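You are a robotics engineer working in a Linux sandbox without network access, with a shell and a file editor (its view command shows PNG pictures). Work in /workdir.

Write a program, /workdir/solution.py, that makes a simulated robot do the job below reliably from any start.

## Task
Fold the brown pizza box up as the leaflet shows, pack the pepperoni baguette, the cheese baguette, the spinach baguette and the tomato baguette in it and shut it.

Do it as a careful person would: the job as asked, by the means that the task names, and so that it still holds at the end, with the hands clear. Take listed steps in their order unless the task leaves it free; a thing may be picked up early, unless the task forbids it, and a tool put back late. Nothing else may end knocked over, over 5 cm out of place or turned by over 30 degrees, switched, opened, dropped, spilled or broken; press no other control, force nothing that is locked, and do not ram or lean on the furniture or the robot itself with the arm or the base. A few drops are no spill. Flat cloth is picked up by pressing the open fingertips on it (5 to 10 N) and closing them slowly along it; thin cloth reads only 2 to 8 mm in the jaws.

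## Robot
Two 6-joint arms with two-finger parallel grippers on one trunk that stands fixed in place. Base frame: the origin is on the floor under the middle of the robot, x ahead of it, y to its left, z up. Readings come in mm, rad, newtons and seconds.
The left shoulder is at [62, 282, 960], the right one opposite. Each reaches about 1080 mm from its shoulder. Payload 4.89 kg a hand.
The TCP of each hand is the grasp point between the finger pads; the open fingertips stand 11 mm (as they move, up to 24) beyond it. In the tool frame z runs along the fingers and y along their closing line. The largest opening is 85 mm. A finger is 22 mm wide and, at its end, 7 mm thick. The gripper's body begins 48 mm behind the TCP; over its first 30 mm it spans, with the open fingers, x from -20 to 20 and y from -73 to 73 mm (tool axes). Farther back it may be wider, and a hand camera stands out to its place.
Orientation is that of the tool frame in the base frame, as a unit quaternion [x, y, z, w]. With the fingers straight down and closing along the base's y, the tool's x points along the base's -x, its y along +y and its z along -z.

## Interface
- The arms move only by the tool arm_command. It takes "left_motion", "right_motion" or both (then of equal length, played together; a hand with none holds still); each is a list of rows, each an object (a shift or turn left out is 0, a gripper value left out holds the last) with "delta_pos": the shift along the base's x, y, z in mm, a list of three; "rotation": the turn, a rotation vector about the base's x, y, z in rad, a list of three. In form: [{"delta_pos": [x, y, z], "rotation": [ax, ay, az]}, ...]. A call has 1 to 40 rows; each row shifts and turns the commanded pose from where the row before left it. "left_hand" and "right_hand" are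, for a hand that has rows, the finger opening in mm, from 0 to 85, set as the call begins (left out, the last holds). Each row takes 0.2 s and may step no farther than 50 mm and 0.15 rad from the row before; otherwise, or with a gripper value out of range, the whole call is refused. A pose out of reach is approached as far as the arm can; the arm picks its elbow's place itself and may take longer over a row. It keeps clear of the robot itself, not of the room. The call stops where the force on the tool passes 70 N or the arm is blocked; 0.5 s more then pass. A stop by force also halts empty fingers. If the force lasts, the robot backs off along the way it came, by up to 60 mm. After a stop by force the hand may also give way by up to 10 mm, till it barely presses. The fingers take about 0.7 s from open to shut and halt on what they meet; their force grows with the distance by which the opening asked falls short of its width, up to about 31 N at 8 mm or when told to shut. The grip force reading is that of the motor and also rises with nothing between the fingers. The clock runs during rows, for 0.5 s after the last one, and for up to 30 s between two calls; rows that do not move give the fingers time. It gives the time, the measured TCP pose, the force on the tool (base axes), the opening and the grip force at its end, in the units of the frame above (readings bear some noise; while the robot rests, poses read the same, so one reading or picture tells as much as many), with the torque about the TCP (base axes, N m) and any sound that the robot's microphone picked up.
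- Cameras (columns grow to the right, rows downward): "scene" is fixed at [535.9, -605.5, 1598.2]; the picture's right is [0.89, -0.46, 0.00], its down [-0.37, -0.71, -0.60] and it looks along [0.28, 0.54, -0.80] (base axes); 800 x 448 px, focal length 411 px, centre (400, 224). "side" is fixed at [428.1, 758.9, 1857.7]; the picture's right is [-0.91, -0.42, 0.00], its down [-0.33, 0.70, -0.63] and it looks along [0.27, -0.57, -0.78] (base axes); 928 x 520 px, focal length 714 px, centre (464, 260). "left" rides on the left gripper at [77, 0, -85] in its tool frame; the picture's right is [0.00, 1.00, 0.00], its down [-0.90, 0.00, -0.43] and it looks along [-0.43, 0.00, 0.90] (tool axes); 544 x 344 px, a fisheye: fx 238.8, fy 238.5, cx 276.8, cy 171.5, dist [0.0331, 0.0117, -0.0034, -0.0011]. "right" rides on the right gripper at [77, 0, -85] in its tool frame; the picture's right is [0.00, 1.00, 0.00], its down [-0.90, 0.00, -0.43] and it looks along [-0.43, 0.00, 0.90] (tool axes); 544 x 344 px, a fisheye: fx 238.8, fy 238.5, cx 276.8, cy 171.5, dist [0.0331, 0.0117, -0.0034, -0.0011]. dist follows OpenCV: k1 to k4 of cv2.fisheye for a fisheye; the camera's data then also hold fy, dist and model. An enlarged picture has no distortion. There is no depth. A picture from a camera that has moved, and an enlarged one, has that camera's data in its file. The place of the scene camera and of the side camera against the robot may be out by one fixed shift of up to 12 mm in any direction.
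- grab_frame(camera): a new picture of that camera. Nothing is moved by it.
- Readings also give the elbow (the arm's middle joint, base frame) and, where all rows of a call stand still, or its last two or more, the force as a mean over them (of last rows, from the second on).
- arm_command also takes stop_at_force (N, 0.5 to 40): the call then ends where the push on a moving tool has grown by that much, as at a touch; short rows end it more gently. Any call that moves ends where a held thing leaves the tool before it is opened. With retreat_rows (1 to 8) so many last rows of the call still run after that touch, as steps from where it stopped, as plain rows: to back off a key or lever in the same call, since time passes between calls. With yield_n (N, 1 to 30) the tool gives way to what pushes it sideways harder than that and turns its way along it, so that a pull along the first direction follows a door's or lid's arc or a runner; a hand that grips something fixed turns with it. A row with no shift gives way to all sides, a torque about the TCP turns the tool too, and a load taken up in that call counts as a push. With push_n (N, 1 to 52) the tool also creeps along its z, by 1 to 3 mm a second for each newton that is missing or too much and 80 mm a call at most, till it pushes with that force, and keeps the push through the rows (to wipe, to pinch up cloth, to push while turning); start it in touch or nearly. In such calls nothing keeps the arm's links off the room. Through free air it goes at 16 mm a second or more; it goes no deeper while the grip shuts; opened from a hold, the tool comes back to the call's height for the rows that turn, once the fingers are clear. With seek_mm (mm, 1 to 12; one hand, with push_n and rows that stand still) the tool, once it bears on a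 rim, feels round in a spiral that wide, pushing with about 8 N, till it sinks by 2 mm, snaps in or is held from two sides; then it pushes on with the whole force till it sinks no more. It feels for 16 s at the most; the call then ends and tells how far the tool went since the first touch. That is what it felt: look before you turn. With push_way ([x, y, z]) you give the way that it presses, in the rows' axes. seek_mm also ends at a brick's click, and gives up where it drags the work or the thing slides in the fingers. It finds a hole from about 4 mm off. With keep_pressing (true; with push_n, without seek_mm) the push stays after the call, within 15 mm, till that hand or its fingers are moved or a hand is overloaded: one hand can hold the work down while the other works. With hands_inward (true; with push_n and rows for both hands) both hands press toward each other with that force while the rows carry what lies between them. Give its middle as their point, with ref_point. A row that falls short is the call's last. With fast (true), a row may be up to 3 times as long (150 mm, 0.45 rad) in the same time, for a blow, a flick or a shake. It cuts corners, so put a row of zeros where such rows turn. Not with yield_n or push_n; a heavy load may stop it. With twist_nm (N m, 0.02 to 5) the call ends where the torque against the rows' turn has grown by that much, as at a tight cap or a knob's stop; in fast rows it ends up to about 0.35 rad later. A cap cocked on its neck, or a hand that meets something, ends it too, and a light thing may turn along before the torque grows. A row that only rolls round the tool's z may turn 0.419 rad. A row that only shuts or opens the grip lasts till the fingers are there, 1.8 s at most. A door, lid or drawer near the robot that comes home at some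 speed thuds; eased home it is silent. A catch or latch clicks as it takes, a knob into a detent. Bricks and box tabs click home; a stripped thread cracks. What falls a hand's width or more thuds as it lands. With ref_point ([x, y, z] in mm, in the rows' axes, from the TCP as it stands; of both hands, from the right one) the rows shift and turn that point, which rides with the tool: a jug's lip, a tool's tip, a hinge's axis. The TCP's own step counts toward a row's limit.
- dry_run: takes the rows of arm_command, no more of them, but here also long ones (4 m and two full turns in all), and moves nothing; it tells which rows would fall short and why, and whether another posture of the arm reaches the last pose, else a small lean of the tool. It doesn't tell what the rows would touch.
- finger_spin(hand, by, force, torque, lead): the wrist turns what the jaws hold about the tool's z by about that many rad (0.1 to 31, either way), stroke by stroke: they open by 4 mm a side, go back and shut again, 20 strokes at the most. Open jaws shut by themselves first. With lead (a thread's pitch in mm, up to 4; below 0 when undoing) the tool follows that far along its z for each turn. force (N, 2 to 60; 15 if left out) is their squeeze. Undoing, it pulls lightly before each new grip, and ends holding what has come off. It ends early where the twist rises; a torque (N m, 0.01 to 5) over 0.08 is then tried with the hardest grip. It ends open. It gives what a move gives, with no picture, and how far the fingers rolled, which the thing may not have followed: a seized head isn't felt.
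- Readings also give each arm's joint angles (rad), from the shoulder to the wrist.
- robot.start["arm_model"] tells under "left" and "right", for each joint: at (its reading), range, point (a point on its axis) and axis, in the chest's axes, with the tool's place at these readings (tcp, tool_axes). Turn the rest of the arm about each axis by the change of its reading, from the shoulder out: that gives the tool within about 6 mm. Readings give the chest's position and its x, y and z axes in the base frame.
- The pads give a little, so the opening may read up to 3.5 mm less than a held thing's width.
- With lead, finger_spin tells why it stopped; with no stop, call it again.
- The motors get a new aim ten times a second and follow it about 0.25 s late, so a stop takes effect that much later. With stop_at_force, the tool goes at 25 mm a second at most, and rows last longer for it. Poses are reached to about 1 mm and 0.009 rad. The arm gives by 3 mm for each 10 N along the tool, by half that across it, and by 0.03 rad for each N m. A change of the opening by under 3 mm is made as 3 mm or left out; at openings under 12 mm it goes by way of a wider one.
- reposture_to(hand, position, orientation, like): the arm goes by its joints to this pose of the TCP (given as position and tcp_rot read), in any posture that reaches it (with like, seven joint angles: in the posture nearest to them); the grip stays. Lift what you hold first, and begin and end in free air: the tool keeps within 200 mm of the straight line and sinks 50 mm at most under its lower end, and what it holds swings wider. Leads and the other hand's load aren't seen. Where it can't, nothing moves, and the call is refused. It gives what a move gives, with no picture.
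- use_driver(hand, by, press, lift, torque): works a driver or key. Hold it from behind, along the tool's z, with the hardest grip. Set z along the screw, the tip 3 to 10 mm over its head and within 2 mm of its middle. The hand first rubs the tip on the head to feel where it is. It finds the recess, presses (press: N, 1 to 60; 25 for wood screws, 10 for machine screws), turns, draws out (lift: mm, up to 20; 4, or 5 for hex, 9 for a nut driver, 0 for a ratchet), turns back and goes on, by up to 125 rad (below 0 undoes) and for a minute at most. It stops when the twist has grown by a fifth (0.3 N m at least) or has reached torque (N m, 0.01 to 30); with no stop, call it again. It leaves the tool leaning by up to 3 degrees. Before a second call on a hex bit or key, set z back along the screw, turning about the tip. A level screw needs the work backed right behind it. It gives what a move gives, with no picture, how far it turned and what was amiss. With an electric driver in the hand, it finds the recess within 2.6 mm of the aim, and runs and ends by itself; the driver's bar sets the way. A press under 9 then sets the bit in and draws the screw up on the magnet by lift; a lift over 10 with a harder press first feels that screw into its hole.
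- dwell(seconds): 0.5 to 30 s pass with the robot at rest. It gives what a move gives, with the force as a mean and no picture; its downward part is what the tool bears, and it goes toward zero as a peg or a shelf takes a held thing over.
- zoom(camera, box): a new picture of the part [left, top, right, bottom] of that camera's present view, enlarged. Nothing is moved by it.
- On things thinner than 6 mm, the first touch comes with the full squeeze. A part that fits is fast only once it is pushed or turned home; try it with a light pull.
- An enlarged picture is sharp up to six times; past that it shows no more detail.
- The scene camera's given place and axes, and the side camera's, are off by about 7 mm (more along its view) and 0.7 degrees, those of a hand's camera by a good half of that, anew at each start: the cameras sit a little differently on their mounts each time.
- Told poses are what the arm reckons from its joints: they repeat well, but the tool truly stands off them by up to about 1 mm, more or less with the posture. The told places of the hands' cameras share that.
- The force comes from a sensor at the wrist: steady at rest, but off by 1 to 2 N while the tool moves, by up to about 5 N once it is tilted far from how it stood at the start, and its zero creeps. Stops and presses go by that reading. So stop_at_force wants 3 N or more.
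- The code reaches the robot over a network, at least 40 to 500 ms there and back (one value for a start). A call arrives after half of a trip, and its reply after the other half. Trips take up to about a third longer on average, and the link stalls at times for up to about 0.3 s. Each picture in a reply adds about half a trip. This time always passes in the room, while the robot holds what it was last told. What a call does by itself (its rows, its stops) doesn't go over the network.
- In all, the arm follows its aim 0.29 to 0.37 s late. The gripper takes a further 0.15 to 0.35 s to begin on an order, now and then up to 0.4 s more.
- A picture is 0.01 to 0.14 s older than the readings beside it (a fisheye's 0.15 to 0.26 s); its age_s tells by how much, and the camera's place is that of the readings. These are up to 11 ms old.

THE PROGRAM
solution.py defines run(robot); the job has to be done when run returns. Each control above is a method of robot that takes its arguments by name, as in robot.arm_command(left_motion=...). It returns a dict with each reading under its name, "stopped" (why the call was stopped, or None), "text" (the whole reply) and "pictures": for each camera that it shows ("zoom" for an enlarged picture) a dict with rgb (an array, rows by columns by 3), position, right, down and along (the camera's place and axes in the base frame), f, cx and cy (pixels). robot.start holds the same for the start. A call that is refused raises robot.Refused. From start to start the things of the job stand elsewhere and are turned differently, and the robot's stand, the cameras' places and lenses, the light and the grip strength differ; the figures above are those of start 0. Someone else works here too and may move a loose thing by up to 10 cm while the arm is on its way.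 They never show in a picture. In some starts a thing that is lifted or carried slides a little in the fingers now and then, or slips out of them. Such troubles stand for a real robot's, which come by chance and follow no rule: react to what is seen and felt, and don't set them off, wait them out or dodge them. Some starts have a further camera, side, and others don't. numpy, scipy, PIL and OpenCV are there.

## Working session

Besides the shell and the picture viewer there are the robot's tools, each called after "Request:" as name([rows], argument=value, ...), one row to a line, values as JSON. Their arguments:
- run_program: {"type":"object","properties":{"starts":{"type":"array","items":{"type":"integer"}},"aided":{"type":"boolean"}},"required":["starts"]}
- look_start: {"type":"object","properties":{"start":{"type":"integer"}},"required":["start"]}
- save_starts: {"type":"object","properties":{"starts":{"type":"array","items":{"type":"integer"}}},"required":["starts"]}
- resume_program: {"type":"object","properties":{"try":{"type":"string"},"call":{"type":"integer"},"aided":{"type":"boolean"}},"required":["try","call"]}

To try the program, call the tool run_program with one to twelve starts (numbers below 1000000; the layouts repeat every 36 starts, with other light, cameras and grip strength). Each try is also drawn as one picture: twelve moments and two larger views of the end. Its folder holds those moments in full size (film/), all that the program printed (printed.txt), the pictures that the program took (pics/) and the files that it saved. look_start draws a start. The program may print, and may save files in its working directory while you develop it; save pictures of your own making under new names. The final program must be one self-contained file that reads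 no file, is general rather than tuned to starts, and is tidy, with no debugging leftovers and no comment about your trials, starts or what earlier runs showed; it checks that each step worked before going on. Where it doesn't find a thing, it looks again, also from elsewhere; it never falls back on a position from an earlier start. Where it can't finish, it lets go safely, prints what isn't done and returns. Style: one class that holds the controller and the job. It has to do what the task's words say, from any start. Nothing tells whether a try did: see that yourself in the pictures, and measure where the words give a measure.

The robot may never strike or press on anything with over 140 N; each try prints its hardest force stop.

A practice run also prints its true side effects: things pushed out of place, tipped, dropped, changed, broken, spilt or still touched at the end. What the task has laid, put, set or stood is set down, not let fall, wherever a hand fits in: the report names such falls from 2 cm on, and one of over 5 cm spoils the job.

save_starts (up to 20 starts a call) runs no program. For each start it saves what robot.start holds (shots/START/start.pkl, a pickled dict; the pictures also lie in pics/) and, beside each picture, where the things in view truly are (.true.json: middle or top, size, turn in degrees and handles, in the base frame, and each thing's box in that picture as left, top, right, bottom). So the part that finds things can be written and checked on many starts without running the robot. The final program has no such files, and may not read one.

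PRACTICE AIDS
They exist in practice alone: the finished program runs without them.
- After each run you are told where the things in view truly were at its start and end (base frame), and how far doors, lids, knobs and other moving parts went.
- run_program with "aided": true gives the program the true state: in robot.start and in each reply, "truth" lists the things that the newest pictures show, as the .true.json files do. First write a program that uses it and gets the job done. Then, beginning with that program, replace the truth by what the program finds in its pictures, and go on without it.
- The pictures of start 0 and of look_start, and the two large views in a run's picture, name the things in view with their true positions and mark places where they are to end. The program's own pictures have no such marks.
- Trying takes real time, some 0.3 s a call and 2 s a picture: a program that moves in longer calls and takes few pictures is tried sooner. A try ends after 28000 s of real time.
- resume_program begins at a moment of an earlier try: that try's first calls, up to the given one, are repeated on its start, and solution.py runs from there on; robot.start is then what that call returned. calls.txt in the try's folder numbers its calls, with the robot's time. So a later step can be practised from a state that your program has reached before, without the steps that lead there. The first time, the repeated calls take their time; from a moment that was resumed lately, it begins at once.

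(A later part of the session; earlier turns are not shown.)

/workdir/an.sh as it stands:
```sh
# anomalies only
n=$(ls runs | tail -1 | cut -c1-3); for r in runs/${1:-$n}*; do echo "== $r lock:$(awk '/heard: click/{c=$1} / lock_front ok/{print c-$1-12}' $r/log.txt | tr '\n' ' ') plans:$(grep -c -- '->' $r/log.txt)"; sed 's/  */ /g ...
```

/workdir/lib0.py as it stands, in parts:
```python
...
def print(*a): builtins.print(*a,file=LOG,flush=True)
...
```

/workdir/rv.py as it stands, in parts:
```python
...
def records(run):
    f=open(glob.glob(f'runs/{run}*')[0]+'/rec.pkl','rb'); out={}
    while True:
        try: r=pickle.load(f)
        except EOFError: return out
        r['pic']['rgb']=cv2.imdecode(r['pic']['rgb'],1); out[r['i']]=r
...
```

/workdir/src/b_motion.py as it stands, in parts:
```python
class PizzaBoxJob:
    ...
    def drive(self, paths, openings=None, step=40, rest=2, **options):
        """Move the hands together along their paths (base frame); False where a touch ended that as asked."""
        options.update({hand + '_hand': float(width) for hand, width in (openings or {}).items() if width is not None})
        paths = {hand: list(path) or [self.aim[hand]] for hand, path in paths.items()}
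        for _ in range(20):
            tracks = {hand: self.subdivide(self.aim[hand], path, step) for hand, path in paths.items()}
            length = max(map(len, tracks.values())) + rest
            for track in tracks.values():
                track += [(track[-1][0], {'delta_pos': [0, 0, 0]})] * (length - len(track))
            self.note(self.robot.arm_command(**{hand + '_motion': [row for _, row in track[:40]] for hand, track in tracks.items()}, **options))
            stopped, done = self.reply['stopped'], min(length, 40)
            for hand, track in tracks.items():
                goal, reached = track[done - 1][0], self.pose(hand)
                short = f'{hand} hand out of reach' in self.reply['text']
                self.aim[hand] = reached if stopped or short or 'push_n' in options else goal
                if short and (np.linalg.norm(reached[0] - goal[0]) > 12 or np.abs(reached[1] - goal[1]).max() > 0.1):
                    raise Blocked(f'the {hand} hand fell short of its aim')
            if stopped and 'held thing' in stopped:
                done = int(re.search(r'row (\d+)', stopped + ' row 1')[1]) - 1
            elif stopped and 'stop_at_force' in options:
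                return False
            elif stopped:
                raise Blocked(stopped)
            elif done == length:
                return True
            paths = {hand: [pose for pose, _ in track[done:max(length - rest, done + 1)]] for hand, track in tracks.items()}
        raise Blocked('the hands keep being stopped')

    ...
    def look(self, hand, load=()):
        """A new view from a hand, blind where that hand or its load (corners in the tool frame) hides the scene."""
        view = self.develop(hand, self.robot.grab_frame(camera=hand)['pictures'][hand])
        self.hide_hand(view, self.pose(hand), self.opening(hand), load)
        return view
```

Request:
run_program(starts=[13,14,15,17,19,20,21,23,24,25], aided=true)

```text
start 13: the program ran to its end; ended at 1005 s after 439 calls; force stops 0; side effects: none; picture: runs/086_start13/film.png
truly, at the start (base frame, mm): brown pizza box middle [770.0, -134.0, 741.0], turned 170.0 degrees; pepperoni baguette middle [653.0, 269.0, 757.0], turned -115.0 degrees; brown pizza box inside top [769.0, -135.0, 743.0], turned 170.0 degrees; cheese baguette middle [724.0, 233.0, 757.0], turned -120.0 degrees; spinach baguette middle [796.0, 197.0, 757.0], turned -116.0 degrees; tomato baguette middle [867.0, 160.0, 757.0], turned -118.0 degrees; brown pizza box right side middle [626.0, -108.0, 741.0], turned to 0.0 degrees (shut 90.0, open 0.0); brown pizza box right back ear middle [607.0, -219.0, 741.0], turned to 0.0 degrees (shut 90.0, open 0.0); brown pizza box back wall middle [750.0, -245.0, 741.0], turned to -0.0 degrees (shut 90.0, open 0.0); brown pizza box right front ear middle [646.0, 2.0, 741.0], turned to -0.0 degrees (shut 90.0, open 0.0); brown pizza box right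 lid wing middle [598.0, -332.0, 741.0], turned to 0.0 degrees (shut 90.0, open 0.0); brown pizza box front wall middle [789.0, -22.0, 741.0], turned to -0.0 degrees (shut 90.0, open 0.0); brown pizza box lid middle [731.0, -352.0, 741.0], turned to 0.0 degrees (shut 90.0, open 0.0); brown pizza box wall top middle [795.0, 7.0, 741.0], turned to -0.0 degrees (shut 90.0, open 0.0); brown pizza box inner wall middle [800.0, 36.0, 741.0], turned to -0.0 degrees (shut 90.0, open 0.0); brown pizza box left side middle [913.0, -159.0, 741.0], turned to 0.0 degrees (shut 90.0, open 0.0)
truly, at the end (base frame, mm): brown pizza box middle [699.0, -111.0, 741.0], turned 155.0 degrees; pepperoni baguette middle [619.0, -78.0, 752.0], turned -116.0 degrees; brown pizza box inside top [698.0, -112.0, 743.0], turned 155.0 degrees; cheese baguette middle [773.0, -153.0, 752.0], turned -114.0 degrees; spinach baguette middle [660.0, -98.0, 752.0], turned -116.0 degrees; tomato baguette middle [717.0, -124.0, 752.0], turned -116.0 degrees
truly, parts that move: brown pizza box right side turns from 90 (shut) to 0 (open) degrees: 0 at the start, 0 to 145.7 on the way, 89.5 at the end; brown pizza box right back ear turns from 90 (shut) to 0 (open) degrees: 0 at the start, -26.4 to 147.8 on the way, 89.5 at the end; brown pizza box back wall turns from 90 (shut) to 0 (open) degrees: -0 at the start, -0 to 90.5 on the way, 87.7 at the end; brown pizza box right front ear turns from 90 (shut) to 0 (open) degrees: -0 at the start, -26.4 to 134.9 on the way, 89.6 at the end; brown pizza box right lid wing turns from 90 (shut) to 0 (open) degrees: 0 at the start, 0 to 152.9 on the way, 90.9 at the end; brown pizza box front wall turns from 90 (shut) to 0 (open) degrees: -0 at the start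, -0 to 90.5 on the way, 89.5 at the end; brown pizza box lid turns from 90 (shut) to 0 (open) degrees: 0 at the start, 0 to 93.4 on the way, 93.4 at the end; brown pizza box wall top turns from 90 (shut) to 0 (open) degrees: -0 at the start, -0 to 98.5 on the way, 81.4 at the end
The box is folded, packed and shut.

start 14: the program ran to its end; ended at 1101 s after 431 calls; force stops 0; side effects: none; picture: runs/086_start14/film.png
truly, at the start (base frame, mm): brown pizza box middle [713.0, -110.0, 741.0], turned 172.0 degrees; pepperoni baguette middle [664.0, 251.0, 757.0], turned -108.0 degrees; brown pizza box inside top [713.0, -112.0, 743.0], turned 172.0 degrees; cheese baguette middle [739.0, 224.0, 757.0], turned -113.0 degrees; spinach baguette middle [814.0, 196.0, 757.0], turned -109.0 degrees; tomato baguette middle [889.0, 168.0, 757.0], turned -111.0 degrees; brown pizza box right back ear middle [553.0, -201.0, 741.0], turned to 0.0 degrees (shut 90.0, open 0.0); brown pizza box right side middle [569.0, -89.0, 741.0], turned to 0.0 degrees (shut 90.0, open 0.0); brown pizza box right lid wing middle [547.0, -313.0, 741.0], turned to 0.0 degrees (shut 90.0, open 0.0); brown pizza box back wall middle [697.0, -223.0, 741.0], turned to -0.0 degrees (shut 90.0, open 0.0); brown pizza box right front ear middle [586.0, 22.0, 741.0], turned to -0.0 degrees (shut 90.0, open 0.0); brown pizza box lid middle [681.0, -329.0, 741.0], turned to 0.0 degrees (shut 90.0, open 0.0); baguette board middle [777.0, 210.0, 744.0], turned -110.0 degrees; brown pizza box front wall middle [730.0, 2.0, 741.0], turned to -0.0 degrees (shut 90.0, open 0.0); brown pizza box inner wall middle [738.0, 60.0, 741.0], turned to -0.0 degrees (shut 90.0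, open 0.0); brown pizza box wall top middle [734.0, 31.0, 741.0], turned to -0.0 degrees (shut 90.0, open 0.0)
truly, at the end (base frame, mm): brown pizza box middle [693.0, -116.0, 741.0], turned 156.0 degrees; pepperoni baguette middle [617.0, -86.0, 752.0], turned -116.0 degrees; brown pizza box inside top [692.0, -117.0, 743.0], turned 156.0 degrees; cheese baguette middle [766.0, -154.0, 752.0], turned -114.0 degrees; spinach baguette middle [658.0, -106.0, 752.0], turned -115.0 degrees; tomato baguette middle [716.0, -130.0, 752.0], turned -115.0 degrees
truly, parts that move: brown pizza box right back ear turns from 90 (shut) to 0 (open) degrees: 0 at the start, -27.9 to 148.4 on the way, 89.5 at the end; brown pizza box right side turns from 90 (shut) to 0 (open) degrees: 0 at the start, 0 to 146.6 on the way, 90.1 at the end; brown pizza box right lid wing turns from 90 (shut) to 0 (open) degrees: 0 at the start, 0 to 152.2 on the way, 89.2 at the end; brown pizza box back wall turns from 90 (shut) to 0 (open) degrees: -0 at the start, -0 to 90.5 on the way, 87.6 at the end; brown pizza box right front ear turns from 90 (shut) to 0 (open) degrees: -0 at the start, -27.9 to 136.6 on the way, 89.6 at the end; brown pizza box lid turns from 90 (shut) to 0 (open) degrees: 0 at the start, 0 to 93 on the way, 93 at the end; brown pizza box front wall turns from 90 (shut) to 0 (open) degrees: -0 at the start, -0 to 90.5 on the way, 89.5 at the end; brown pizza box inner wall turns from 90 (shut) to 0 (open) degrees: -0 at the start, -1.1 to 109.8 on the way, 98.2 at the end
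The box is folded, packed and shut.

start 15: the program ran to its end; ended at 1069 s after 438 calls; force stops 0; side effects: none; picture: runs/086_start15/film.png
truly, at the start (base frame, mm): brown pizza box middle [730.0, -281.0, 741.0], turned 152.0 degrees; pepperoni baguette middle [834.0, 46.0, 757.0], turned 39.0 degrees; brown pizza box inside top [729.0, -282.0, 743.0], turned 152.0 degrees; cheese baguette middle [786.0, 111.0, 757.0], turned 34.0 degrees; spinach baguette middle [738.0, 175.0, 757.0], turned 38.0 degrees; tomato baguette middle [690.0, 239.0, 757.0], turned 36.0 degrees; brown pizza box back wall middle [677.0, -381.0, 741.0], turned to -0.0 degrees (shut 90.0, open 0.0); baguette board middle [762.0, 143.0, 744.0], turned 37.0 degrees; brown pizza box right back ear middle [549.0, -312.0, 741.0], turned to 0.0 degrees (shut 90.0, open 0.0); brown pizza box lid middle [626.0, -476.0, 741.0], turned to 0.0 degrees (shut 90.0, open 0.0); brown pizza box right side middle [602.0, -212.0, 741.0], turned to 0.0 degrees (shut 90.0, open 0.0); brown pizza box right lid wing middle [505.0, -415.0, 741.0], turned to 0.0 degrees (shut 90.0, open 0.0); brown pizza box left back ear middle [806.0, -449.0, 741.0], turned to 0.0 degrees (shut 90.0, open 0.0); brown pizza box left lid wing middle [744.0, -543.0, 741.0], turned to 0.0 degrees (shut 90.0, open 0.0); brown pizza box left side middle [859.0, -349.0, 741.0], turned to 0.0 degrees (shut 90.0, open 0.0); brown pizza box front wall middle [784.0, -181.0, 741.0], turned to -0.0 degrees (shut 90.0, open 0.0)
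truly, at the end (base frame, mm): brown pizza box middle [681.0, -157.0, 741.0], turned 172.0 degrees; pepperoni baguette middle [596.0, -151.0, 752.0], turned 84.0 degrees; brown pizza box inside top [681.0, -159.0, 743.0], turned 172.0 degrees; cheese baguette middle [763.0, -174.0, 752.0], turned 82.0 degrees; spinach baguette middle [642.0, -158.0, 752.0], turned 87.0 degrees; tomato baguette middle [703.0, -164.0, 752.0], turned 82.0 degrees
truly, parts that move: brown pizza box back wall turns from 90 (shut) to 0 (open) degrees: -0 at the start, -0 to 90.5 on the way, 87.6 at the end; brown pizza box right back ear turns from 90 (shut) to 0 (open) degrees: 0 at the start, -27.4 to 150.3 on the way, 89.5 at the end; brown pizza box lid turns from 90 (shut) to 0 (open) degrees: 0 at the start, 0 to 92.8 on the way, 92.8 at the end; brown pizza box right side turns from 90 (shut) to 0 (open) degrees: 0 at the start, 0 to 146.1 on the way, 90.1 at the end; brown pizza box right lid wing turns from 90 (shut) to 0 (open) degrees: 0 at the start, 0 to 153.3 on the way, 91.1 at the end; brown pizza box left back ear turns from 90 (shut) to 0 (open) degrees: 0 at the start, -25 to 143.7 on the way, 89.5 at the end; brown pizza box left lid wing turns from 90 (shut) to 0 (open) degrees: 0 at the start, -0.1 to 154.7 on the way, 91.9 at the end; brown pizza box left side turns from 90 (shut) to 0 (open) degrees: 0 at the start, 0 to 145.2 on the way, 89.5 at the end
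The box is folded, packed and shut.

start 17: the program ran to its end; ended at 1045 s after 422 calls; force stops 0; side effects: none; picture: runs/086_start17/film.png
truly, at the start (base frame, mm): brown pizza box middle [718.0, -256.0, 741.0], turned -164.0 degrees; pepperoni baguette middle [749.0, 262.0, 757.0], turned 165.0 degrees; brown pizza box inside top [718.0, -257.0, 743.0], turned -164.0 degrees; cheese baguette middle [726.0, 186.0, 757.0], turned 160.0 degrees; spinach baguette middle [703.0, 109.0, 757.0], turned 164.0 degrees; tomato baguette middle [680.0, 33.0, 757.0], turned 162.0 degrees; baguette board middle [715.0, 148.0, 744.0], turned 163.0 degrees; brown pizza box right side middle [578.0, -295.0, 741.0], turned to 0.0 degrees (shut 90.0, open 0.0); brown pizza box front wall middle [687.0, -146.0, 741.0], turned to -0.0 degrees (shut 90.0, open 0.0); brown pizza box right front ear middle [547.0, -187.0, 741.0], turned to -0.0 degrees (shut 90.0, open 0.0); brown pizza box wall top middle [679.0, -118.0, 741.0], turned to -0.0 degrees (shut 90.0, open 0.0); brown pizza box back wall middle [748.0, -365.0, 741.0], turned to -0.0 degrees (shut 90.0, open 0.0); brown pizza box inner wall middle [671.0, -89.0, 741.0], turned to -0.0 degrees (shut 90.0, open 0.0); brown pizza box right back ear middle [608.0, -403.0, 741.0], turned to 0.0 degrees (shut 90.0, open 0.0); brown pizza box left side middle [858.0, -216.0, 741.0], turned to 0.0 degrees (shut 90.0, open 0.0); brown pizza box left front ear middle [827.0, -108.0, 741.0], turned to -0.0 degrees (shut 90.0, open 0.0)
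truly, at the end (base frame, mm): brown pizza box middle [683.0, -146.0, 741.0], turned 153.0 degrees; pepperoni baguette middle [605.0, -116.0, 752.0], turned 63.0 degrees; brown pizza box inside top [682.0, -148.0, 743.0], turned 153.0 degrees; cheese baguette middle [750.0, -193.0, 752.0], turned 63.0 degrees; spinach baguette middle [649.0, -132.0, 752.0], turned 63.0 degrees; tomato baguette middle [700.0, -158.0, 752.0], turned 63.0 degrees
truly, parts that move: brown pizza box right side turns from 90 (shut) to 0 (open) degrees: 0 at the start, 0 to 146.8 on the way, 90.3 at the end; brown pizza box front wall turns from 90 (shut) to 0 (open) degrees: -0 at the start, -0 to 90.7 on the way, 89.5 at the end; brown pizza box right front ear turns from 90 (shut) to 0 (open) degrees: -0 at the start, -27.9 to 137.1 on the way, 89.6 at the end; brown pizza box wall top turns from 90 (shut) to 0 (open) degrees: -0 at the start, -0 to 98.6 on the way, 81.3 at the end; brown pizza box back wall turns from 90 (shut) to 0 (open) degrees: -0 at the start, -0.3 to 90.5 on the way, 87.7 at the end; brown pizza box inner wall turns from 90 (shut) to 0 (open) degrees: -0 at the start, -1.1 to 109.8 on the way, 97.8 at the end; brown pizza box right back ear turns from 90 (shut) to 0 (open) degrees: 0 at the start, -27.9 to 147.7 on the way, 89.5 at the end; brown pizza box left side turns from 90 (shut) to 0 (open) degrees: 0 at the start, 0 to 145.2 on the way, 89.4 at the end
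The box is folded, packed and shut.

start 19: the program ran to its end; ended at 1049 s after 447 calls; force stops 0; side effects: none; picture: runs/086_start19/film.png
truly, at the start (base frame, mm): brown pizza box middle [723.0, -277.0, 741.0], turned -174.0 degrees; pepperoni baguette middle [742.0, 38.0, 757.0], turned -17.0 degrees; brown pizza box inside top [724.0, -279.0, 743.0], turned -174.0 degrees; cheese baguette middle [768.0, 113.0, 757.0], turned -22.0 degrees; spinach baguette middle [794.0, 189.0, 757.0], turned -18.0 degrees; tomato baguette middle [819.0, 265.0, 757.0], turned -20.0 degrees; brown pizza box right front ear middle [568.0, -180.0, 741.0], turned to -0.0 degrees (shut 90.0, open 0.0); brown pizza box right side middle [578.0, -292.0, 741.0], turned to 0.0 degrees (shut 90.0, open 0.0); brown pizza box front wall middle [712.0, -165.0, 741.0], turned to -0.0 degrees (shut 90.0, open 0.0); brown pizza box wall top middle [709.0, -135.0, 741.0], turned to -0.0 degrees (shut 90.0, open 0.0); brown pizza box right back ear middle [590.0, -404.0, 741.0], turned to 0.0 degrees (shut 90.0, open 0.0); brown pizza box inner wall middle [706.0, -106.0, 741.0], turned to -0.0 degrees (shut 90.0, open 0.0); baguette board middle [781.0, 151.0, 744.0], turned -19.0 degrees; brown pizza box back wall middle [734.0, -390.0, 741.0], turned to -0.0 degrees (shut 90.0, open 0.0); brown pizza box right lid wing middle [611.0, -514.0, 741.0], turned to 0.0 degrees (shut 90.0, open 0.0); brown pizza box left front ear middle [857.0, -151.0, 741.0], turned to -0.0 degrees (shut 90.0, open 0.0)
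truly, at the end (base frame, mm): brown pizza box middle [684.0, -130.0, 741.0], turned 157.0 degrees; pepperoni baguette middle [606.0, -101.0, 752.0], turned -115.0 degrees; brown pizza box inside top [683.0, -132.0, 743.0], turned 157.0 degrees; cheese baguette middle [760.0, -165.0, 752.0], turned -113.0 degrees; spinach baguette middle [648.0, -120.0, 752.0], turned -114.0 degrees; tomato baguette middle [707.0, -142.0, 752.0], turned -114.0 degrees
truly, parts that move: brown pizza box right front ear turns from 90 (shut) to 0 (open) degrees: -0 at the start, -27.9 to 136.2 on the way, 89.6 at the end; brown pizza box right side turns from 90 (shut) to 0 (open) degrees: 0 at the start, 0 to 146.6 on the way, 90.4 at the end; brown pizza box front wall turns from 90 (shut) to 0 (open) degrees: -0 at the start, -0 to 90.6 on the way, 89.5 at the end; brown pizza box wall top turns from 90 (shut) to 0 (open) degrees: -0 at the start, -0 to 98.7 on the way, 81.1 at the end; brown pizza box right back ear turns from 90 (shut) to 0 (open) degrees: 0 at the start, -27.9 to 148.5 on the way, 89.5 at the end; brown pizza box inner wall turns from 90 (shut) to 0 (open) degrees: -0 at the start, -1 to 109.4 on the way, 98 at the end; brown pizza box back wall turns from 90 (shut) to 0 (open) degrees: -0 at the start, -0 to 90.5 on the way, 87.7 at the end; brown pizza box right lid wing turns from 90 (shut) to 0 (open) degrees: 0 at the start, 0 to 150.3 on the way, 89.2 at the end
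The box is folded, packed and shut.

start 20: the program ran to its end; ended at 910 s after 388 calls; force stops 0; side effects: none; picture: runs/086_start20/film.png
truly, at the start (base frame, mm): brown pizza box middle [788.0, -227.0, 741.0], turned 178.0 degrees; pepperoni baguette middle [995.0, 46.0, 757.0], turned 51.0 degrees; brown pizza box inside top [788.0, -228.0, 743.0], turned 178.0 degrees; cheese baguette middle [935.0, 98.0, 757.0], turned 46.0 degrees; spinach baguette middle [874.0, 151.0, 757.0], turned 50.0 degrees; tomato baguette middle [813.0, 203.0, 757.0], turned 48.0 degrees; brown pizza box right side middle [642.0, -222.0, 741.0], turned to 0.0 degrees (shut 90.0, open 0.0); brown pizza box right back ear middle [638.0, -334.0, 741.0], turned to 0.0 degrees (shut 90.0, open 0.0); brown pizza box right front ear middle [646.0, -109.0, 741.0], turned to -0.0 degrees (shut 90.0, open 0.0); brown pizza box back wall middle [784.0, -340.0, 741.0], turned to -0.0 degrees (shut 90.0, open 0.0); brown pizza box right lid wing middle [645.0, -447.0, 741.0], turned to 0.0 degrees (shut 90.0, open 0.0); brown pizza box front wall middle [791.0, -113.0, 741.0], turned to -0.0 degrees (shut 90.0, open 0.0); brown pizza box wall top middle [792.0, -84.0, 741.0], turned to -0.0 degrees (shut 90.0, open 0.0); brown pizza box lid middle [780.0, -448.0, 741.0], turned to 0.0 degrees (shut 90.0, open 0.0); brown pizza box inner wall middle [793.0, -54.0, 741.0], turned to -0.0 degrees (shut 90.0, open 0.0); brown pizza box left side middle [933.0, -232.0, 741.0], turned to 0.0 degrees (shut 90.0, open 0.0)
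truly, at the end (base frame, mm): brown pizza box middle [748.0, -112.0, 741.0], turned -173.0 degrees; pepperoni baguette middle [927.0, -1.0, 757.0], turned 64.0 degrees; brown pizza box inside top [749.0, -113.0, 743.0], turned -173.0 degrees; cheese baguette middle [935.0, 99.0, 757.0], turned 46.0 degrees; spinach baguette middle [874.0, 151.0, 757.0], turned 50.0 degrees; tomato baguette middle [813.0, 203.0, 757.0], turned 48.0 degrees; brown pizza box left side middle [867.0, -96.0, 768.0], turned to 89.1 degrees (shut 90.0, open 0.0); brown pizza box left front ear middle [827.0, -17.0, 768.0], turned to 89.6 degrees (shut 90.0, open 0.0); brown pizza box wall top middle [738.0, -29.0, 795.0], turned to 81.5 degrees (shut 90.0, open 0.0); brown pizza box left back ear middle [849.0, -184.0, 768.0], turned to 86.2 degrees (shut 90.0, open 0.0); brown pizza box inner wall middle [738.0, -33.0, 770.0], turned to 97.7 degrees (shut 90.0, open 0.0); brown pizza box front wall middle [737.0, -26.0, 768.0], turned to 89.5 degrees (shut 90.0, open 0.0); brown pizza box left lid wing middle [884.0, -270.0, 848.0], turned to 91.6 degrees (shut 90.0, open 0.0); baguette board middle [904.0, 124.0, 744.0], turned 49.0 degrees; brown pizza box back wall middle [762.0, -219.0, 758.0], turned to 37.2 degrees (shut 90.0, open 0.0); brown pizza box right front ear middle [649.0, -41.0, 768.0], turned to 89.6 degrees (shut 90.0, open 0.0)
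truly, parts that move: brown pizza box right side turns from 90 (shut) to 0 (open) degrees: 0 at the start, 0 to 149.6 on the way, 90 at the end; brown pizza box right back ear turns from 90 (shut) to 0 (open) degrees: 0 at the start, -39.7 to 147.8 on the way, 86.9 at the end; brown pizza box right front ear turns from 90 (shut) to 0 (open) degrees: -0 at the start, -39.8 to 138.3 on the way, 89.6 at the end; brown pizza box back wall turns from 90 (shut) to 0 (open) degrees: -0 at the start, -0.1 to 90.5 on the way, 37.2 at the end; brown pizza box right lid wing turns from 90 (shut) to 0 (open) degrees: 0 at the start, 0 to 153.2 on the way, 90.9 at the end; brown pizza box front wall turns from 90 (shut) to 0 (open) degrees: -0 at the start, -0 to 90.6 on the way, 89.5 at the end; brown pizza box wall top turns from 90 (shut) to 0 (open) degrees: -0 at the start, -0 to 98.2 on the way, 81.5 at the end; brown pizza box lid turns from 90 (shut) to 0 (open) degrees: 0 at the start, 0 to 22.4 on the way, 8.1 at the end
Stopped: the pepperoni baguette is not in the box. Not done: packing the baguettes, shutting the box.

start 21: the program ran to its end; ended at 1066 s after 453 calls; force stops 0; side effects: none; picture: runs/086_start21/film.png
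truly, at the start (base frame, mm): brown pizza box middle [708.0, -230.0, 741.0], turned 164.0 degrees; pepperoni baguette middle [939.0, 130.0, 757.0], turned 76.0 degrees; brown pizza box inside top [708.0, -232.0, 743.0], turned 164.0 degrees; cheese baguette middle [862.0, 151.0, 757.0], turned 71.0 degrees; spinach baguette middle [785.0, 172.0, 757.0], turned 75.0 degrees; tomato baguette middle [708.0, 194.0, 757.0], turned 73.0 degrees; brown pizza box right side middle [569.0, -189.0, 741.0], turned to 0.0 degrees (shut 90.0, open 0.0); brown pizza box right front ear middle [601.0, -81.0, 741.0], turned to -0.0 degrees (shut 90.0, open 0.0); brown pizza box right back ear middle [537.0, -297.0, 741.0], turned to 0.0 degrees (shut 90.0, open 0.0); brown pizza box front wall middle [740.0, -122.0, 741.0], turned to -0.0 degrees (shut 90.0, open 0.0); brown pizza box back wall middle [676.0, -339.0, 741.0], turned to -0.0 degrees (shut 90.0, open 0.0); brown pizza box right lid wing middle [515.0, -408.0, 741.0], turned to 0.0 degrees (shut 90.0, open 0.0); brown pizza box wall top middle [749.0, -93.0, 741.0], turned to -0.0 degrees (shut 90.0, open 0.0); baguette board middle [823.0, 162.0, 744.0], turned 74.0 degrees; brown pizza box inner wall middle [757.0, -65.0, 741.0], turned to -0.0 degrees (shut 90.0, open 0.0); brown pizza box lid middle [646.0, -443.0, 741.0], turned to 0.0 degrees (shut 90.0, open 0.0)
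truly, at the end (base frame, mm): brown pizza box middle [688.0, -135.0, 741.0], turned 149.0 degrees; pepperoni baguette middle [618.0, -93.0, 752.0], turned 59.0 degrees; brown pizza box inside top [687.0, -136.0, 743.0], turned 149.0 degrees; cheese baguette middle [757.0, -181.0, 752.0], turned 59.0 degrees; spinach baguette middle [657.0, -117.0, 752.0], turned 59.0 degrees; tomato baguette middle [705.0, -147.0, 752.0], turned 60.0 degrees
truly, parts that move: brown pizza box right side turns from 90 (shut) to 0 (open) degrees: 0 at the start, 0 to 146.8 on the way, 90.1 at the end; brown pizza box right front ear turns from 90 (shut) to 0 (open) degrees: -0 at the start, -27.9 to 135.4 on the way, 89.6 at the end; brown pizza box right back ear turns from 90 (shut) to 0 (open) degrees: 0 at the start, -27.9 to 147.9 on the way, 89.5 at the end; brown pizza box front wall turns from 90 (shut) to 0 (open) degrees: -0 at the start, -0 to 90.6 on the way, 89.5 at the end; brown pizza box back wall turns from 90 (shut) to 0 (open) degrees: -0 at the start, -0 to 90.5 on the way, 87.6 at the end; brown pizza box right lid wing turns from 90 (shut) to 0 (open) degrees: 0 at the start, -0.1 to 149.5 on the way, 88.7 at the end; brown pizza box wall top turns from 90 (shut) to 0 (open) degrees: -0 at the start, -0 to 98.7 on the way, 80.4 at the end; brown pizza box inner wall turns from 90 (shut) to 0 (open) degrees: -0 at the start, -1.2 to 109.6 on the way, 98.8 at the end
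The box is folded, packed and shut.

start 23: the program ran to its end; ended at 1076 s after 422 calls; force stops 0; side effects: none; picture: runs/086_start23/film.png
truly, at the start (base frame, mm): brown pizza box middle [726.0, -190.0, 741.0], turned 178.0 degrees; pepperoni baguette middle [1005.0, 347.0, 757.0], turned 146.0 degrees; brown pizza box inside top [726.0, -192.0, 743.0], turned 178.0 degrees; cheese baguette middle [958.0, 282.0, 757.0], turned 141.0 degrees; spinach baguette middle [911.0, 218.0, 757.0], turned 145.0 degrees; tomato baguette middle [863.0, 153.0, 757.0], turned 143.0 degrees; brown pizza box right back ear middle [576.0, -297.0, 741.0], turned to 0.0 degrees (shut 90.0, open 0.0); brown pizza box right side middle [580.0, -184.0, 741.0], turned to 0.0 degrees (shut 90.0, open 0.0); brown pizza box back wall middle [721.0, -304.0, 741.0], turned to -0.0 degrees (shut 90.0, open 0.0); brown pizza box right lid wing middle [582.0, -409.0, 741.0], turned to 0.0 degrees (shut 90.0, open 0.0); brown pizza box lid middle [717.0, -411.0, 741.0], turned to 0.0 degrees (shut 90.0, open 0.0); brown pizza box right front ear middle [585.0, -72.0, 741.0], turned to -0.0 degrees (shut 90.0, open 0.0); brown pizza box front wall middle [730.0, -77.0, 741.0], turned to -0.0 degrees (shut 90.0, open 0.0); brown pizza box left back ear middle [867.0, -309.0, 741.0], turned to 0.0 degrees (shut 90.0, open 0.0); brown pizza box wall top middle [732.0, -47.0, 741.0], turned to -0.0 degrees (shut 90.0, open 0.0); brown pizza box lid flap middle [713.0, -515.0, 741.0], turned to 0.0 degrees (shut 90.0, open 0.0)
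truly, at the end (base frame, mm): brown pizza box middle [738.0, -74.0, 741.0], turned 150.0 degrees; pepperoni baguette middle [661.0, -31.0, 752.0], turned 59.0 degrees; brown pizza box inside top [738.0, -75.0, 743.0], turned 150.0 degrees; cheese baguette middle [809.0, -117.0, 752.0], turned 60.0 degrees; spinach baguette middle [701.0, -55.0, 752.0], turned 60.0 degrees; tomato baguette middle [755.0, -86.0, 752.0], turned 59.0 degrees
truly, parts that move: brown pizza box right back ear turns from 90 (shut) to 0 (open) degrees: 0 at the start, -29.8 to 151 on the way, 89.5 at the end; brown pizza box right side turns from 90 (shut) to 0 (open) degrees: 0 at the start, 0 to 147.3 on the way, 90.1 at the end; brown pizza box back wall turns from 90 (shut) to 0 (open) degrees: -0 at the start, -0 to 90.5 on the way, 87.7 at the end; brown pizza box right lid wing turns from 90 (shut) to 0 (open) degrees: 0 at the start, 0 to 153.9 on the way, 91.6 at the end; brown pizza box lid turns from 90 (shut) to 0 (open) degrees: 0 at the start, 0 to 93.1 on the way, 93.1 at the end; brown pizza box right front ear turns from 90 (shut) to 0 (open) degrees: -0 at the start, -29.9 to 134.3 on the way, 89.6 at the end; brown pizza box front wall turns from 90 (shut) to 0 (open) degrees: -0 at the start, -0 to 94 on the way, 89.5 at the end; brown pizza box left back ear turns from 90 (shut) to 0 (open) degrees: 0 at the start, -24.3 to 143.6 on the way, 89.5 at the end
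The box is folded, packed and shut.

start 24: the program ran to its end; ended at 1017 s after 439 calls; force stops 0; side effects: none; picture: runs/086_start24/film.png
truly, at the start (base frame, mm): brown pizza box middle [751.0, -117.0, 741.0], turned -176.0 degrees; pepperoni baguette middle [733.0, 378.0, 757.0], turned -156.0 degrees; brown pizza box inside top [751.0, -119.0, 743.0], turned -176.0 degrees; cheese baguette middle [764.0, 304.0, 757.0], turned -161.0 degrees; spinach baguette middle [794.0, 230.0, 757.0], turned -157.0 degrees; tomato baguette middle [824.0, 156.0, 757.0], turned -159.0 degrees; brown pizza box right side middle [605.0, -127.0, 741.0], turned to 0.0 degrees (shut 90.0, open 0.0); brown pizza box right front ear middle [598.0, -14.0, 741.0], turned to -0.0 degrees (shut 90.0, open 0.0); brown pizza box right back ear middle [613.0, -239.0, 741.0], turned to 0.0 degrees (shut 90.0, open 0.0); baguette board middle [779.0, 267.0, 744.0], turned -158.0 degrees; brown pizza box front wall middle [743.0, -4.0, 741.0], turned to -0.0 degrees (shut 90.0, open 0.0); brown pizza box wall top middle [741.0, 26.0, 741.0], turned to -0.0 degrees (shut 90.0, open 0.0); brown pizza box back wall middle [758.0, -230.0, 741.0], turned to -0.0 degrees (shut 90.0, open 0.0); brown pizza box inner wall middle [739.0, 55.0, 741.0], turned to -0.0 degrees (shut 90.0, open 0.0); brown pizza box right lid wing middle [631.0, -350.0, 741.0], turned to 0.0 degrees (shut 90.0, open 0.0); brown pizza box lid middle [765.0, -338.0, 741.0], turned to 0.0 degrees (shut 90.0, open 0.0)
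truly, at the end (base frame, mm): brown pizza box middle [733.0, -74.0, 741.0], turned 156.0 degrees; pepperoni baguette middle [650.0, -47.0, 752.0], turned -113.0 degrees; brown pizza box inside top [732.0, -76.0, 743.0], turned 156.0 degrees; cheese baguette middle [808.0, -113.0, 752.0], turned -113.0 degrees; spinach baguette middle [694.0, -63.0, 752.0], turned -114.0 degrees; tomato baguette middle [752.0, -86.0, 752.0], turned -114.0 degrees
truly, parts that move: brown pizza box right side turns from 90 (shut) to 0 (open) degrees: 0 at the start, 0 to 143.9 on the way, 89.7 at the end; brown pizza box right front ear turns from 90 (shut) to 0 (open) degrees: -0 at the start, -21.3 to 133.4 on the way, 89.6 at the end; brown pizza box right back ear turns from 90 (shut) to 0 (open) degrees: 0 at the start, -21.3 to 149.4 on the way, 89.5 at the end; brown pizza box front wall turns from 90 (shut) to 0 (open) degrees: -0 at the start, -0 to 90.5 on the way, 89.5 at the end; brown pizza box wall top turns from 90 (shut) to 0 (open) degrees: -0 at the start, -0 to 98.5 on the way, 81.2 at the end; brown pizza box back wall turns from 90 (shut) to 0 (open) degrees: -0 at the start, -0.1 to 90.5 on the way, 87.7 at the end; brown pizza box inner wall turns from 90 (shut) to 0 (open) degrees: -0 at the start, -1.1 to 109.2 on the way, 98 at the end; brown pizza box right lid wing turns from 90 (shut) to 0 (open) degrees: 0 at the start, 0 to 155.6 on the way, 92.1 at the end
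The box is folded, packed and shut.

start 25: the program ran to its end; ended at 1105 s after 440 calls; force stops 0; side effects: none; picture: runs/086_start25/film.png
truly, at the start (base frame, mm): brown pizza box middle [781.0, -129.0, 741.0], turned 180.0 degrees; pepperoni baguette middle [793.0, 208.0, 757.0], turned -95.0 degrees; brown pizza box inside top [781.0, -131.0, 743.0], turned 180.0 degrees; cheese baguette middle [872.0, 198.0, 757.0], turned -100.0 degrees; spinach baguette middle [952.0, 188.0, 757.0], turned -96.0 degrees; tomato baguette middle [1031.0, 178.0, 757.0], turned -98.0 degrees; brown pizza box right back ear middle [635.0, -241.0, 741.0], turned to 0.0 degrees (shut 90.0, open 0.0); brown pizza box right lid wing middle [644.0, -353.0, 741.0], turned to 0.0 degrees (shut 90.0, open 0.0); brown pizza box right side middle [635.0, -128.0, 741.0], turned to 0.0 degrees (shut 90.0, open 0.0); brown pizza box back wall middle [780.0, -242.0, 741.0], turned to -0.0 degrees (shut 90.0, open 0.0); brown pizza box lid middle [779.0, -350.0, 741.0], turned to 0.0 degrees (shut 90.0, open 0.0); brown pizza box right front ear middle [637.0, -15.0, 741.0], turned to -0.0 degrees (shut 90.0, open 0.0); brown pizza box lid flap middle [779.0, -454.0, 741.0], turned to 0.0 degrees (shut 90.0, open 0.0); baguette board middle [912.0, 193.0, 744.0], turned -97.0 degrees; brown pizza box front wall middle [782.0, -16.0, 741.0], turned to -0.0 degrees (shut 90.0, open 0.0); brown pizza box wall top middle [782.0, 14.0, 741.0], turned to -0.0 degrees (shut 90.0, open 0.0)
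truly, at the end (base frame, mm): brown pizza box middle [732.0, -81.0, 741.0], turned 159.0 degrees; brown pizza box inside top [732.0, -83.0, 743.0], turned 159.0 degrees; cheese baguette middle [807.0, -111.0, 752.0], turned 69.0 degrees; spinach baguette middle [698.0, -68.0, 752.0], turned -113.0 degrees; tomato baguette middle [751.0, -93.0, 752.0], turned -119.0 degrees
truly, parts that move: brown pizza box right back ear turns from 90 (shut) to 0 (open) degrees: 0 at the start, -27.2 to 148.7 on the way, 89.5 at the end; brown pizza box right lid wing turns from 90 (shut) to 0 (open) degrees: 0 at the start, 0 to 152.4 on the way, 90 at the end; brown pizza box right side turns from 90 (shut) to 0 (open) degrees: 0 at the start, 0 to 146 on the way, 90.2 at the end; brown pizza box back wall turns from 90 (shut) to 0 (open) degrees: -0 at the start, -0 to 90.5 on the way, 87.6 at the end; brown pizza box lid turns from 90 (shut) to 0 (open) degrees: 0 at the start, 0 to 93.1 on the way, 93.1 at the end; brown pizza box right front ear turns from 90 (shut) to 0 (open) degrees: -0 at the start, -27.3 to 136.7 on the way, 89.6 at the end; brown pizza box lid flap turns from 90 (shut) to 0 (open) degrees: 0 at the start, -9.9 to 101.6 on the way, 86.7 at the end; brown pizza box front wall turns from 90 (shut) to 0 (open) degrees: -0 at the start, -0 to 93.5 on the way, 89.5 at the end
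The box is folded, packed and shut.
```

```bash
cd /workdir; W=240 sh an.sh 086
```

```text
== runs/086_start13 lock:14  plans:6
 loc v32 fold_ear sh=0.97 mv=2 err=[-0.2 3.5 -0.3]
end 439 s-=90 s+=90 e-+=90 e++=90 e--=90 e+-=90 front=90 top=81 inner=98 back=88 lid=93 flap=86 w-=91 w+=90 pep[-86 -4 12] -1 che[85 -7 12] 1 spi[-41 -5 12] -1 tom[22 -4 12] -1
== runs/086_start14 lock:16  plans:6
 loc v37 raise_lid sh=0.72 mv=2 err=[0.7 -1.3 -0.5]
 loc v51 fold_wing sh=0.71 mv=4 err=[0.8 -1.7 -0.6]
 loc v54 fold_flap sh=0.73 mv=2 err=[0.5 -2.4 -0.7]
 loc v60 pack_one sh=0.68 mv=2 err=[1.4 -2.2 -0.7]
 loc v73 pack_one sh=0.72 mv=5 err=[-2.4 0.3 0.2]
 loc v79 pack_one sh=0.71 mv=3 err=[3.2 -0.3 -1.3]
end 431 s-=90 s+=90 e-+=90 e++=90 e--=90 e+-=90 front=90 top=81 inner=98 back=88 lid=93 flap=87 w-=89 w+=89 pep[-82 -4 12] -2 che[82 -5 12] 0 spi[-36 -5 12] -1 tom[27 -3 12] -1
== runs/086_start15 lock:12  plans:6
 loc v24 fold_ear sh=1.00 mv=3 err=[-4.9 0.8 0.5]
 loc v30 fold_ear sh=0.99 mv=0 err=[0.1 3.5 0.3]
end 438 s-=90 s+=90 e-+=90 e++=90 e--=90 e+-=90 front=90 top=81 inner=98 back=88 lid=93 flap=87 w-=91 w+=92 pep[-85 -6 12] 2 che[84 -5 12] -0 spi[-38 -6 12] 5 tom[23 -4 12] -0
== runs/086_start17 lock:9  plans:6
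 loc v34 set_up sh=0.91 mv=5 err=[3.9 -1.1 -0.6]
 loc v37 raise_lid sh=0.75 mv=2 err=[2.2 -1.7 -0.5]
 loc v40 fold_wing sh=0.74 mv=1 err=[2.6 -1.4 -0.5]
 loc v42 fold_wing sh=0.75 mv=2 err=[2.1 -1 -0.5]
 loc v66 pack_one sh=0.78 mv=8 err=[-2.5 -7 -0.2]
 loc v82 lower_lid sh=0.82 mv=5 err=[-2.6 -4.1 -0.1]
end 422 s-=90 s+=89 e-+=90 e++=90 e--=90 e+-=90 front=90 top=81 inner=98 back=88 lid=93 flap=87 w-=90 w+=91 pep[-83 -9 12] 1 che[81 -11 12] 1 spi[-37 -3 12] 1 tom[21 -3 12] 1
== runs/086_start19 lock:13  plans:7
 loc v36 set_up sh=0.79 mv=6 err=[3.7 -0.3 -0.6]
 loc v39 raise_lid sh=0.75 mv=1 err=[2.2 -0.1 -0.4]
 loc v51 fold_wing sh=0.73 mv=4 err=[-0 -2.3 -0.4]
 352 pack_onech FAIL la=0,0 lean=0 o=62 m=3 che e=0,0,1 seen=-1.00 pep[-79 -3 12] -2 s-=90 s+=90 e-+=90 e++=90 e--=87 e+-=86 front=90 top=81 inner=98 back=38 lid=8 flap=55 w-=89 w+=92
 loc v76 pack_one sh=0.70 mv=3 err=[-2.7 0.2 0.6]
 loc v82 pack_one sh=0.68 mv=7 err=[3.5 1 -1.1]
end 447 s-=90 s+=90 e-+=90 e++=90 e--=90 e+-=90 front=90 top=81 inner=98 back=88 lid=93 flap=87 w-=89 w+=91 pep[-83 -4 12] -2 che[84 -3 12] 0 spi[-37 -5 12] -1 tom[26 -2 12] -1
== runs/086_start20 lock:23  plans:7
 loc v28 fold_ear sh=1.00 mv=4 err=[-4 -0.8 -0.9]
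 327 pack_onepe FAIL H la=3,-3 la=4,-5 H lean=36 o=75 m=3 pep e=1,0,0 seen=-1.00 s-=90 s+=89 e-+=90 e++=90 e--=87 e+-=86 front=90 top=82 inner=98 back=38 lid=8 flap=55 w-=91 w+=92
 353 pack_onepe FAIL la=1,-2 lean=36 o=75 m=13 pep e=2,0,-1 seen=-1.00 s-=90 s+=89 e-+=90 e++=90 e--=87 e+-=86 front=90 top=82 inner=98 back=38 lid=8 flap=55 w-=91 w+=92
 364 pack_onepe FAIL la=3,-1 lean=36 o=75 m=13 pep e=3,1,-1 seen=-1.00 s-=90 s+=89 e-+=90 e++=90 e--=87 e+-=86 front=90 top=82 inner=98 back=38 lid=8 flap=55 w-=91 w+=92
 374 pack_onepe FAIL la=0,0 lean=36 o=75 m=18 pep e=2,0,2 seen=-1.00 s-=90 s+=89 e-+=90 e++=90 e--=87 e+-=86 front=90 top=82 inner=98 back=37 lid=8 flap=55 w-=91 w+=92
end 388 s-=90 s+=89 e-+=90 e++=90 e--=87 e+-=86 front=90 top=82 inner=98 back=37 lid=8 flap=55 w-=91 w+=92 
== runs/086_start21 lock:28  plans:5
 loc v37 raise_lid sh=0.64 mv=3 err=[1.8 -0.4 -0.5]
 loc v40 fold_wing sh=0.69 mv=2 err=[1.8 -0.3 -0.5]
 loc v42 fold_wing sh=0.67 mv=1 err=[1.5 -0 -0.4]
 loc v47 fold_wing sh=0.69 mv=2 err=[1 -1.6 -0.4]
 loc v49 fold_wing sh=0.68 mv=3 err=[1.3 -1.4 -0.5]
 loc v52 fold_flap sh=0.66 mv=2 err=[1 -1.6 -0.6]
 loc v54 fold_flap sh=0.71 mv=1 err=[1.1 -0.7 -0.1]
 322 pack_onepe FAIL H la=1,-4 la=-4,-1 H lean=22 o=62 m=3 pep e=-0,-1,-1 seen=-1.00 s-=90 s+=90 e-+=90 e++=90 e--=87 e+-=86 front=90 top=80 inner=99 back=38 lid=8 flap=55 w-=89 w+=91
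 loc v63 pack_one sh=0.75 mv=3 err=[2.3 1.1 -0.3]
 loc v69 pack_one sh=0.73 mv=6 err=[2.8 -1.3 -0.7]
 loc v75 pack_one sh=0.68 mv=5 err=[2.2 -0.4 -0.6]
 loc v81 pack_one sh=0.64 mv=2 err=[-1.8 2.2 0.3]
 loc v85 lower_lid sh=0.83 mv=6 err=[-0.1 -4.1 -0.3]
end 453 s-=90 s+=90 e-+=90 e++=90 e--=90 e+-=90 front=90 top=80 inner=99 back=88 lid=93 flap=87 w-=89 w+=91 pep[-82 -0 12] 0 che[83 -4 12] 0 spi[-36 -1 12] 0 tom[21 -2 12] 1
== runs/086_start23 lock:8  plans:5
 loc v37 raise_lid sh=0.67 mv=4 err=[0.8 -0.6 -0.2]
 loc v40 fold_wing sh=0.70 mv=4 err=[1.1 -0.6 -0.2]
 loc v42 fold_wing sh=0.71 mv=1 err=[0.8 -0.4 -0.1]
 loc v47 fold_wing sh=0.71 mv=4 err=[0.3 -1.6 -0.1]
 loc v49 fold_wing sh=0.74 mv=3 err=[0.4 -1.5 -0.3]
 loc v52 fold_flap sh=0.70 mv=4 err=[0.3 -1.5 -0.3]
 loc v54 fold_flap sh=0.73 mv=1 err=[0.1 -0.9 -0.2]
 loc v72 pack_one sh=0.71 mv=4 err=[-2.8 0.7 0.3]
 loc v78 pack_one sh=0.64 mv=1 err=[-2.7 1.1 0.2]
end 422 s-=90 s+=90 e-+=90 e++=90 e--=90 e+-=90 front=90 top=81 inner=98 back=88 lid=93 flap=87 w-=92 w+=92 pep[-88 -1 12] -1 che[83 -2 12] 0 spi[-42 -2 12] 0 tom[21 -2 12] -1
== runs/086_start24 lock:13  plans:5
 32 fold_side-1 FAIL edge[0.7 0 -2 ] pre=5.3 v17:5/1 s-=1
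 loc v37 raise_lid sh=0.74 mv=0 err=[-0.8 -0.9 0 ]
 loc v62 pack_one sh=0.75 mv=7 err=[-4 -2.7 1.2]
 loc v74 pack_one sh=0.68 mv=2 err=[-2.2 0.3 0.8]
end 439 s-=90 s+=90 e-+=90 e++=90 e--=90 e+-=90 front=90 top=81 inner=98 back=88 lid=93 flap=87 w-=92 w+=91 pep[-87 -9 12] 1 che[84 -5 12] 1 spi[-40 -6 12] 0 tom[22 -3 12] 0
== runs/086_start25 lock:17  plans:5
 loc v62 pack_one sh=0.81 mv=8 err=[-5.1 -1.2 1.8]
 loc v63 pack_one sh=0.82 mv=5 err=[-3.6 0.6 -0 ]
 loc v69 pack_one sh=0.81 mv=3 err=[-3.5 0.7 -0 ]
 loc v74 pack_one sh=0.74 mv=2 err=[-2.4 1.1 0.4]
 loc v75 pack_one sh=0.84 mv=2 err=[-3.6 0.6 -0.1]
end 440 s-=90 s+=90 e-+=90 e++=90 e--=90 e+-=90 front=90 top=81 inner=98 back=88 lid=93 flap=87 w-=90 w+=90 pep[-84 -8 12] 1 che[81 -1 12] 0 spi[-36 -0 12] -2 tom[22 -4 12] -8
```

```bash
cd /workdir && grep "plan" runs/086_start20/log.txt | tail -2; sed -n 328,375p runs/086_start20/calls.txt | tr '\n' ';' | sed 's/arm_command/A/g; s/grab_frame/G/g'; python - <<'E'
from rv import *
R=records('086_start20')
for i,r in R.items():
    if r['tag']=='pack_one':
        t=r['T']['pepperoni baguette']; print(i,r['call'],round(r['o'],1),r['pose'][0].round(),r['pose'][1][:,2].round(2),r['pose'][1][:,1].round(2),t['centre'],t['yaw'],t.get('tilt'))
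E
```

```text
  plan [ 761.1 -204.4  -31.4]->[ 761.1 -204.4  -31.4] v=131 m=15 [] 0.5s
  plan [ 763.6 -202.8  -31. ]->[ 763.6 -102.8    4. ] v=133 m=25 [-11] 0.4s
328 758.5 s A;329 759.5 s A;330 763.5 s A;331 764.9 s A;332 770.7 s A;333 770.8 s G;334 772.3 s A;335 775.0 s A;336 777.5 s A;337 781.5 s A;338 783.9 s A;339 785.2 s A;340 787.2 s A;341 787.4 s G;342 791.1 s A;343 791.2 s G;344 799.3 s A;345 799.4 s G;346 801.5 s A;347 804.6 s A;348 807.2 s A;349 807.3 s G;350 809.8 s A;351 813.8 s A;352 821.4 s A;353 821.5 s G;354 822.8 s A;355 828.9 s A;356 829.0 s G;357 836.4 s A;358 836.5 s G;359 838.6 s A;360 840.2 s A;361 841.6 s A;362 844.3 s A;363 847.3 s A;364 848.9 s A;365 855.4 s A;366 855.5 s G;367 863.2 s A;368 863.3 s G;369 865.4 s A;370 867.5 s A;371 868.8 s A;372 871.8 s A;373 874.6 s A;374 876.1 s A;375 882.8 s A;57 333 40.4 [ 802. -129.  895.] [ 0.18 -0.11 -0.98] [ 0.51  0.86 -0.  ] [995.0, 46.0, 757.0] 51.0 0
58 341 40.4 [ 734. -105.  954.] [-0.  0. -1.] [-0.07  1.    0.  ] [995.0, 46.0, 757.0] 51.0 0
59 343 85.2 [874. 133. 965.] [ 0.12 -0.04 -0.99] [-0.06  1.   -0.05] [995.0, 46.0, 757.0] 51.0 0
60 345 85.2 [960.  21. 854.] [ 0.54  0.22 -0.81] [ 0.58 -0.8   0.17] [995.0, 46.0, 757.0] 51.0 0
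61 349 44.0 [965.  18. 780.] [ 0.54  0.22 -0.81] [ 0.58 -0.8   0.17] [1001.0, 45.0, 757.0] 43.0 0
62 353 0.0 [711. -67. 847.] [-0.11 -0.57 -0.81] [-0.98 -0.06  0.17] [927.0, -1.0, 757.0] 64.0 0
63 356 84.8 [872. 133. 965.] [ 0.12 -0.04 -0.99] [-0.07  1.   -0.05] [927.0, -1.0, 757.0] 64.0 0
64 358 84.8 [902. -35. 854.] [ 0.47  0.35 -0.81] [ 0.77 -0.62  0.17] [927.0, -1.0, 757.0] 64.0 0
65 366 84.8 [875. 133. 965.] [ 0.11 -0.04 -0.99] [-0.07  1.   -0.05] [927.0, -1.0, 757.0] 64.0 0
66 368 84.8 [904. -36. 854.] [ 0.47  0.35 -0.81] [ 0.77 -0.62  0.17] [927.0, -1.0, 757.0] 64.0 0
67 376 85.2 [872. 132. 966.] [ 0.11 -0.04 -0.99] [-0.06  1.   -0.05] [927.0, -1.0, 757.0] 64.0 0
68 378 85.2 [907. -32. 853.] [ 0.52  0.27 -0.81] [ 0.65 -0.74  0.18] [927.0, -1.0, 757.0] 64.0 0
```

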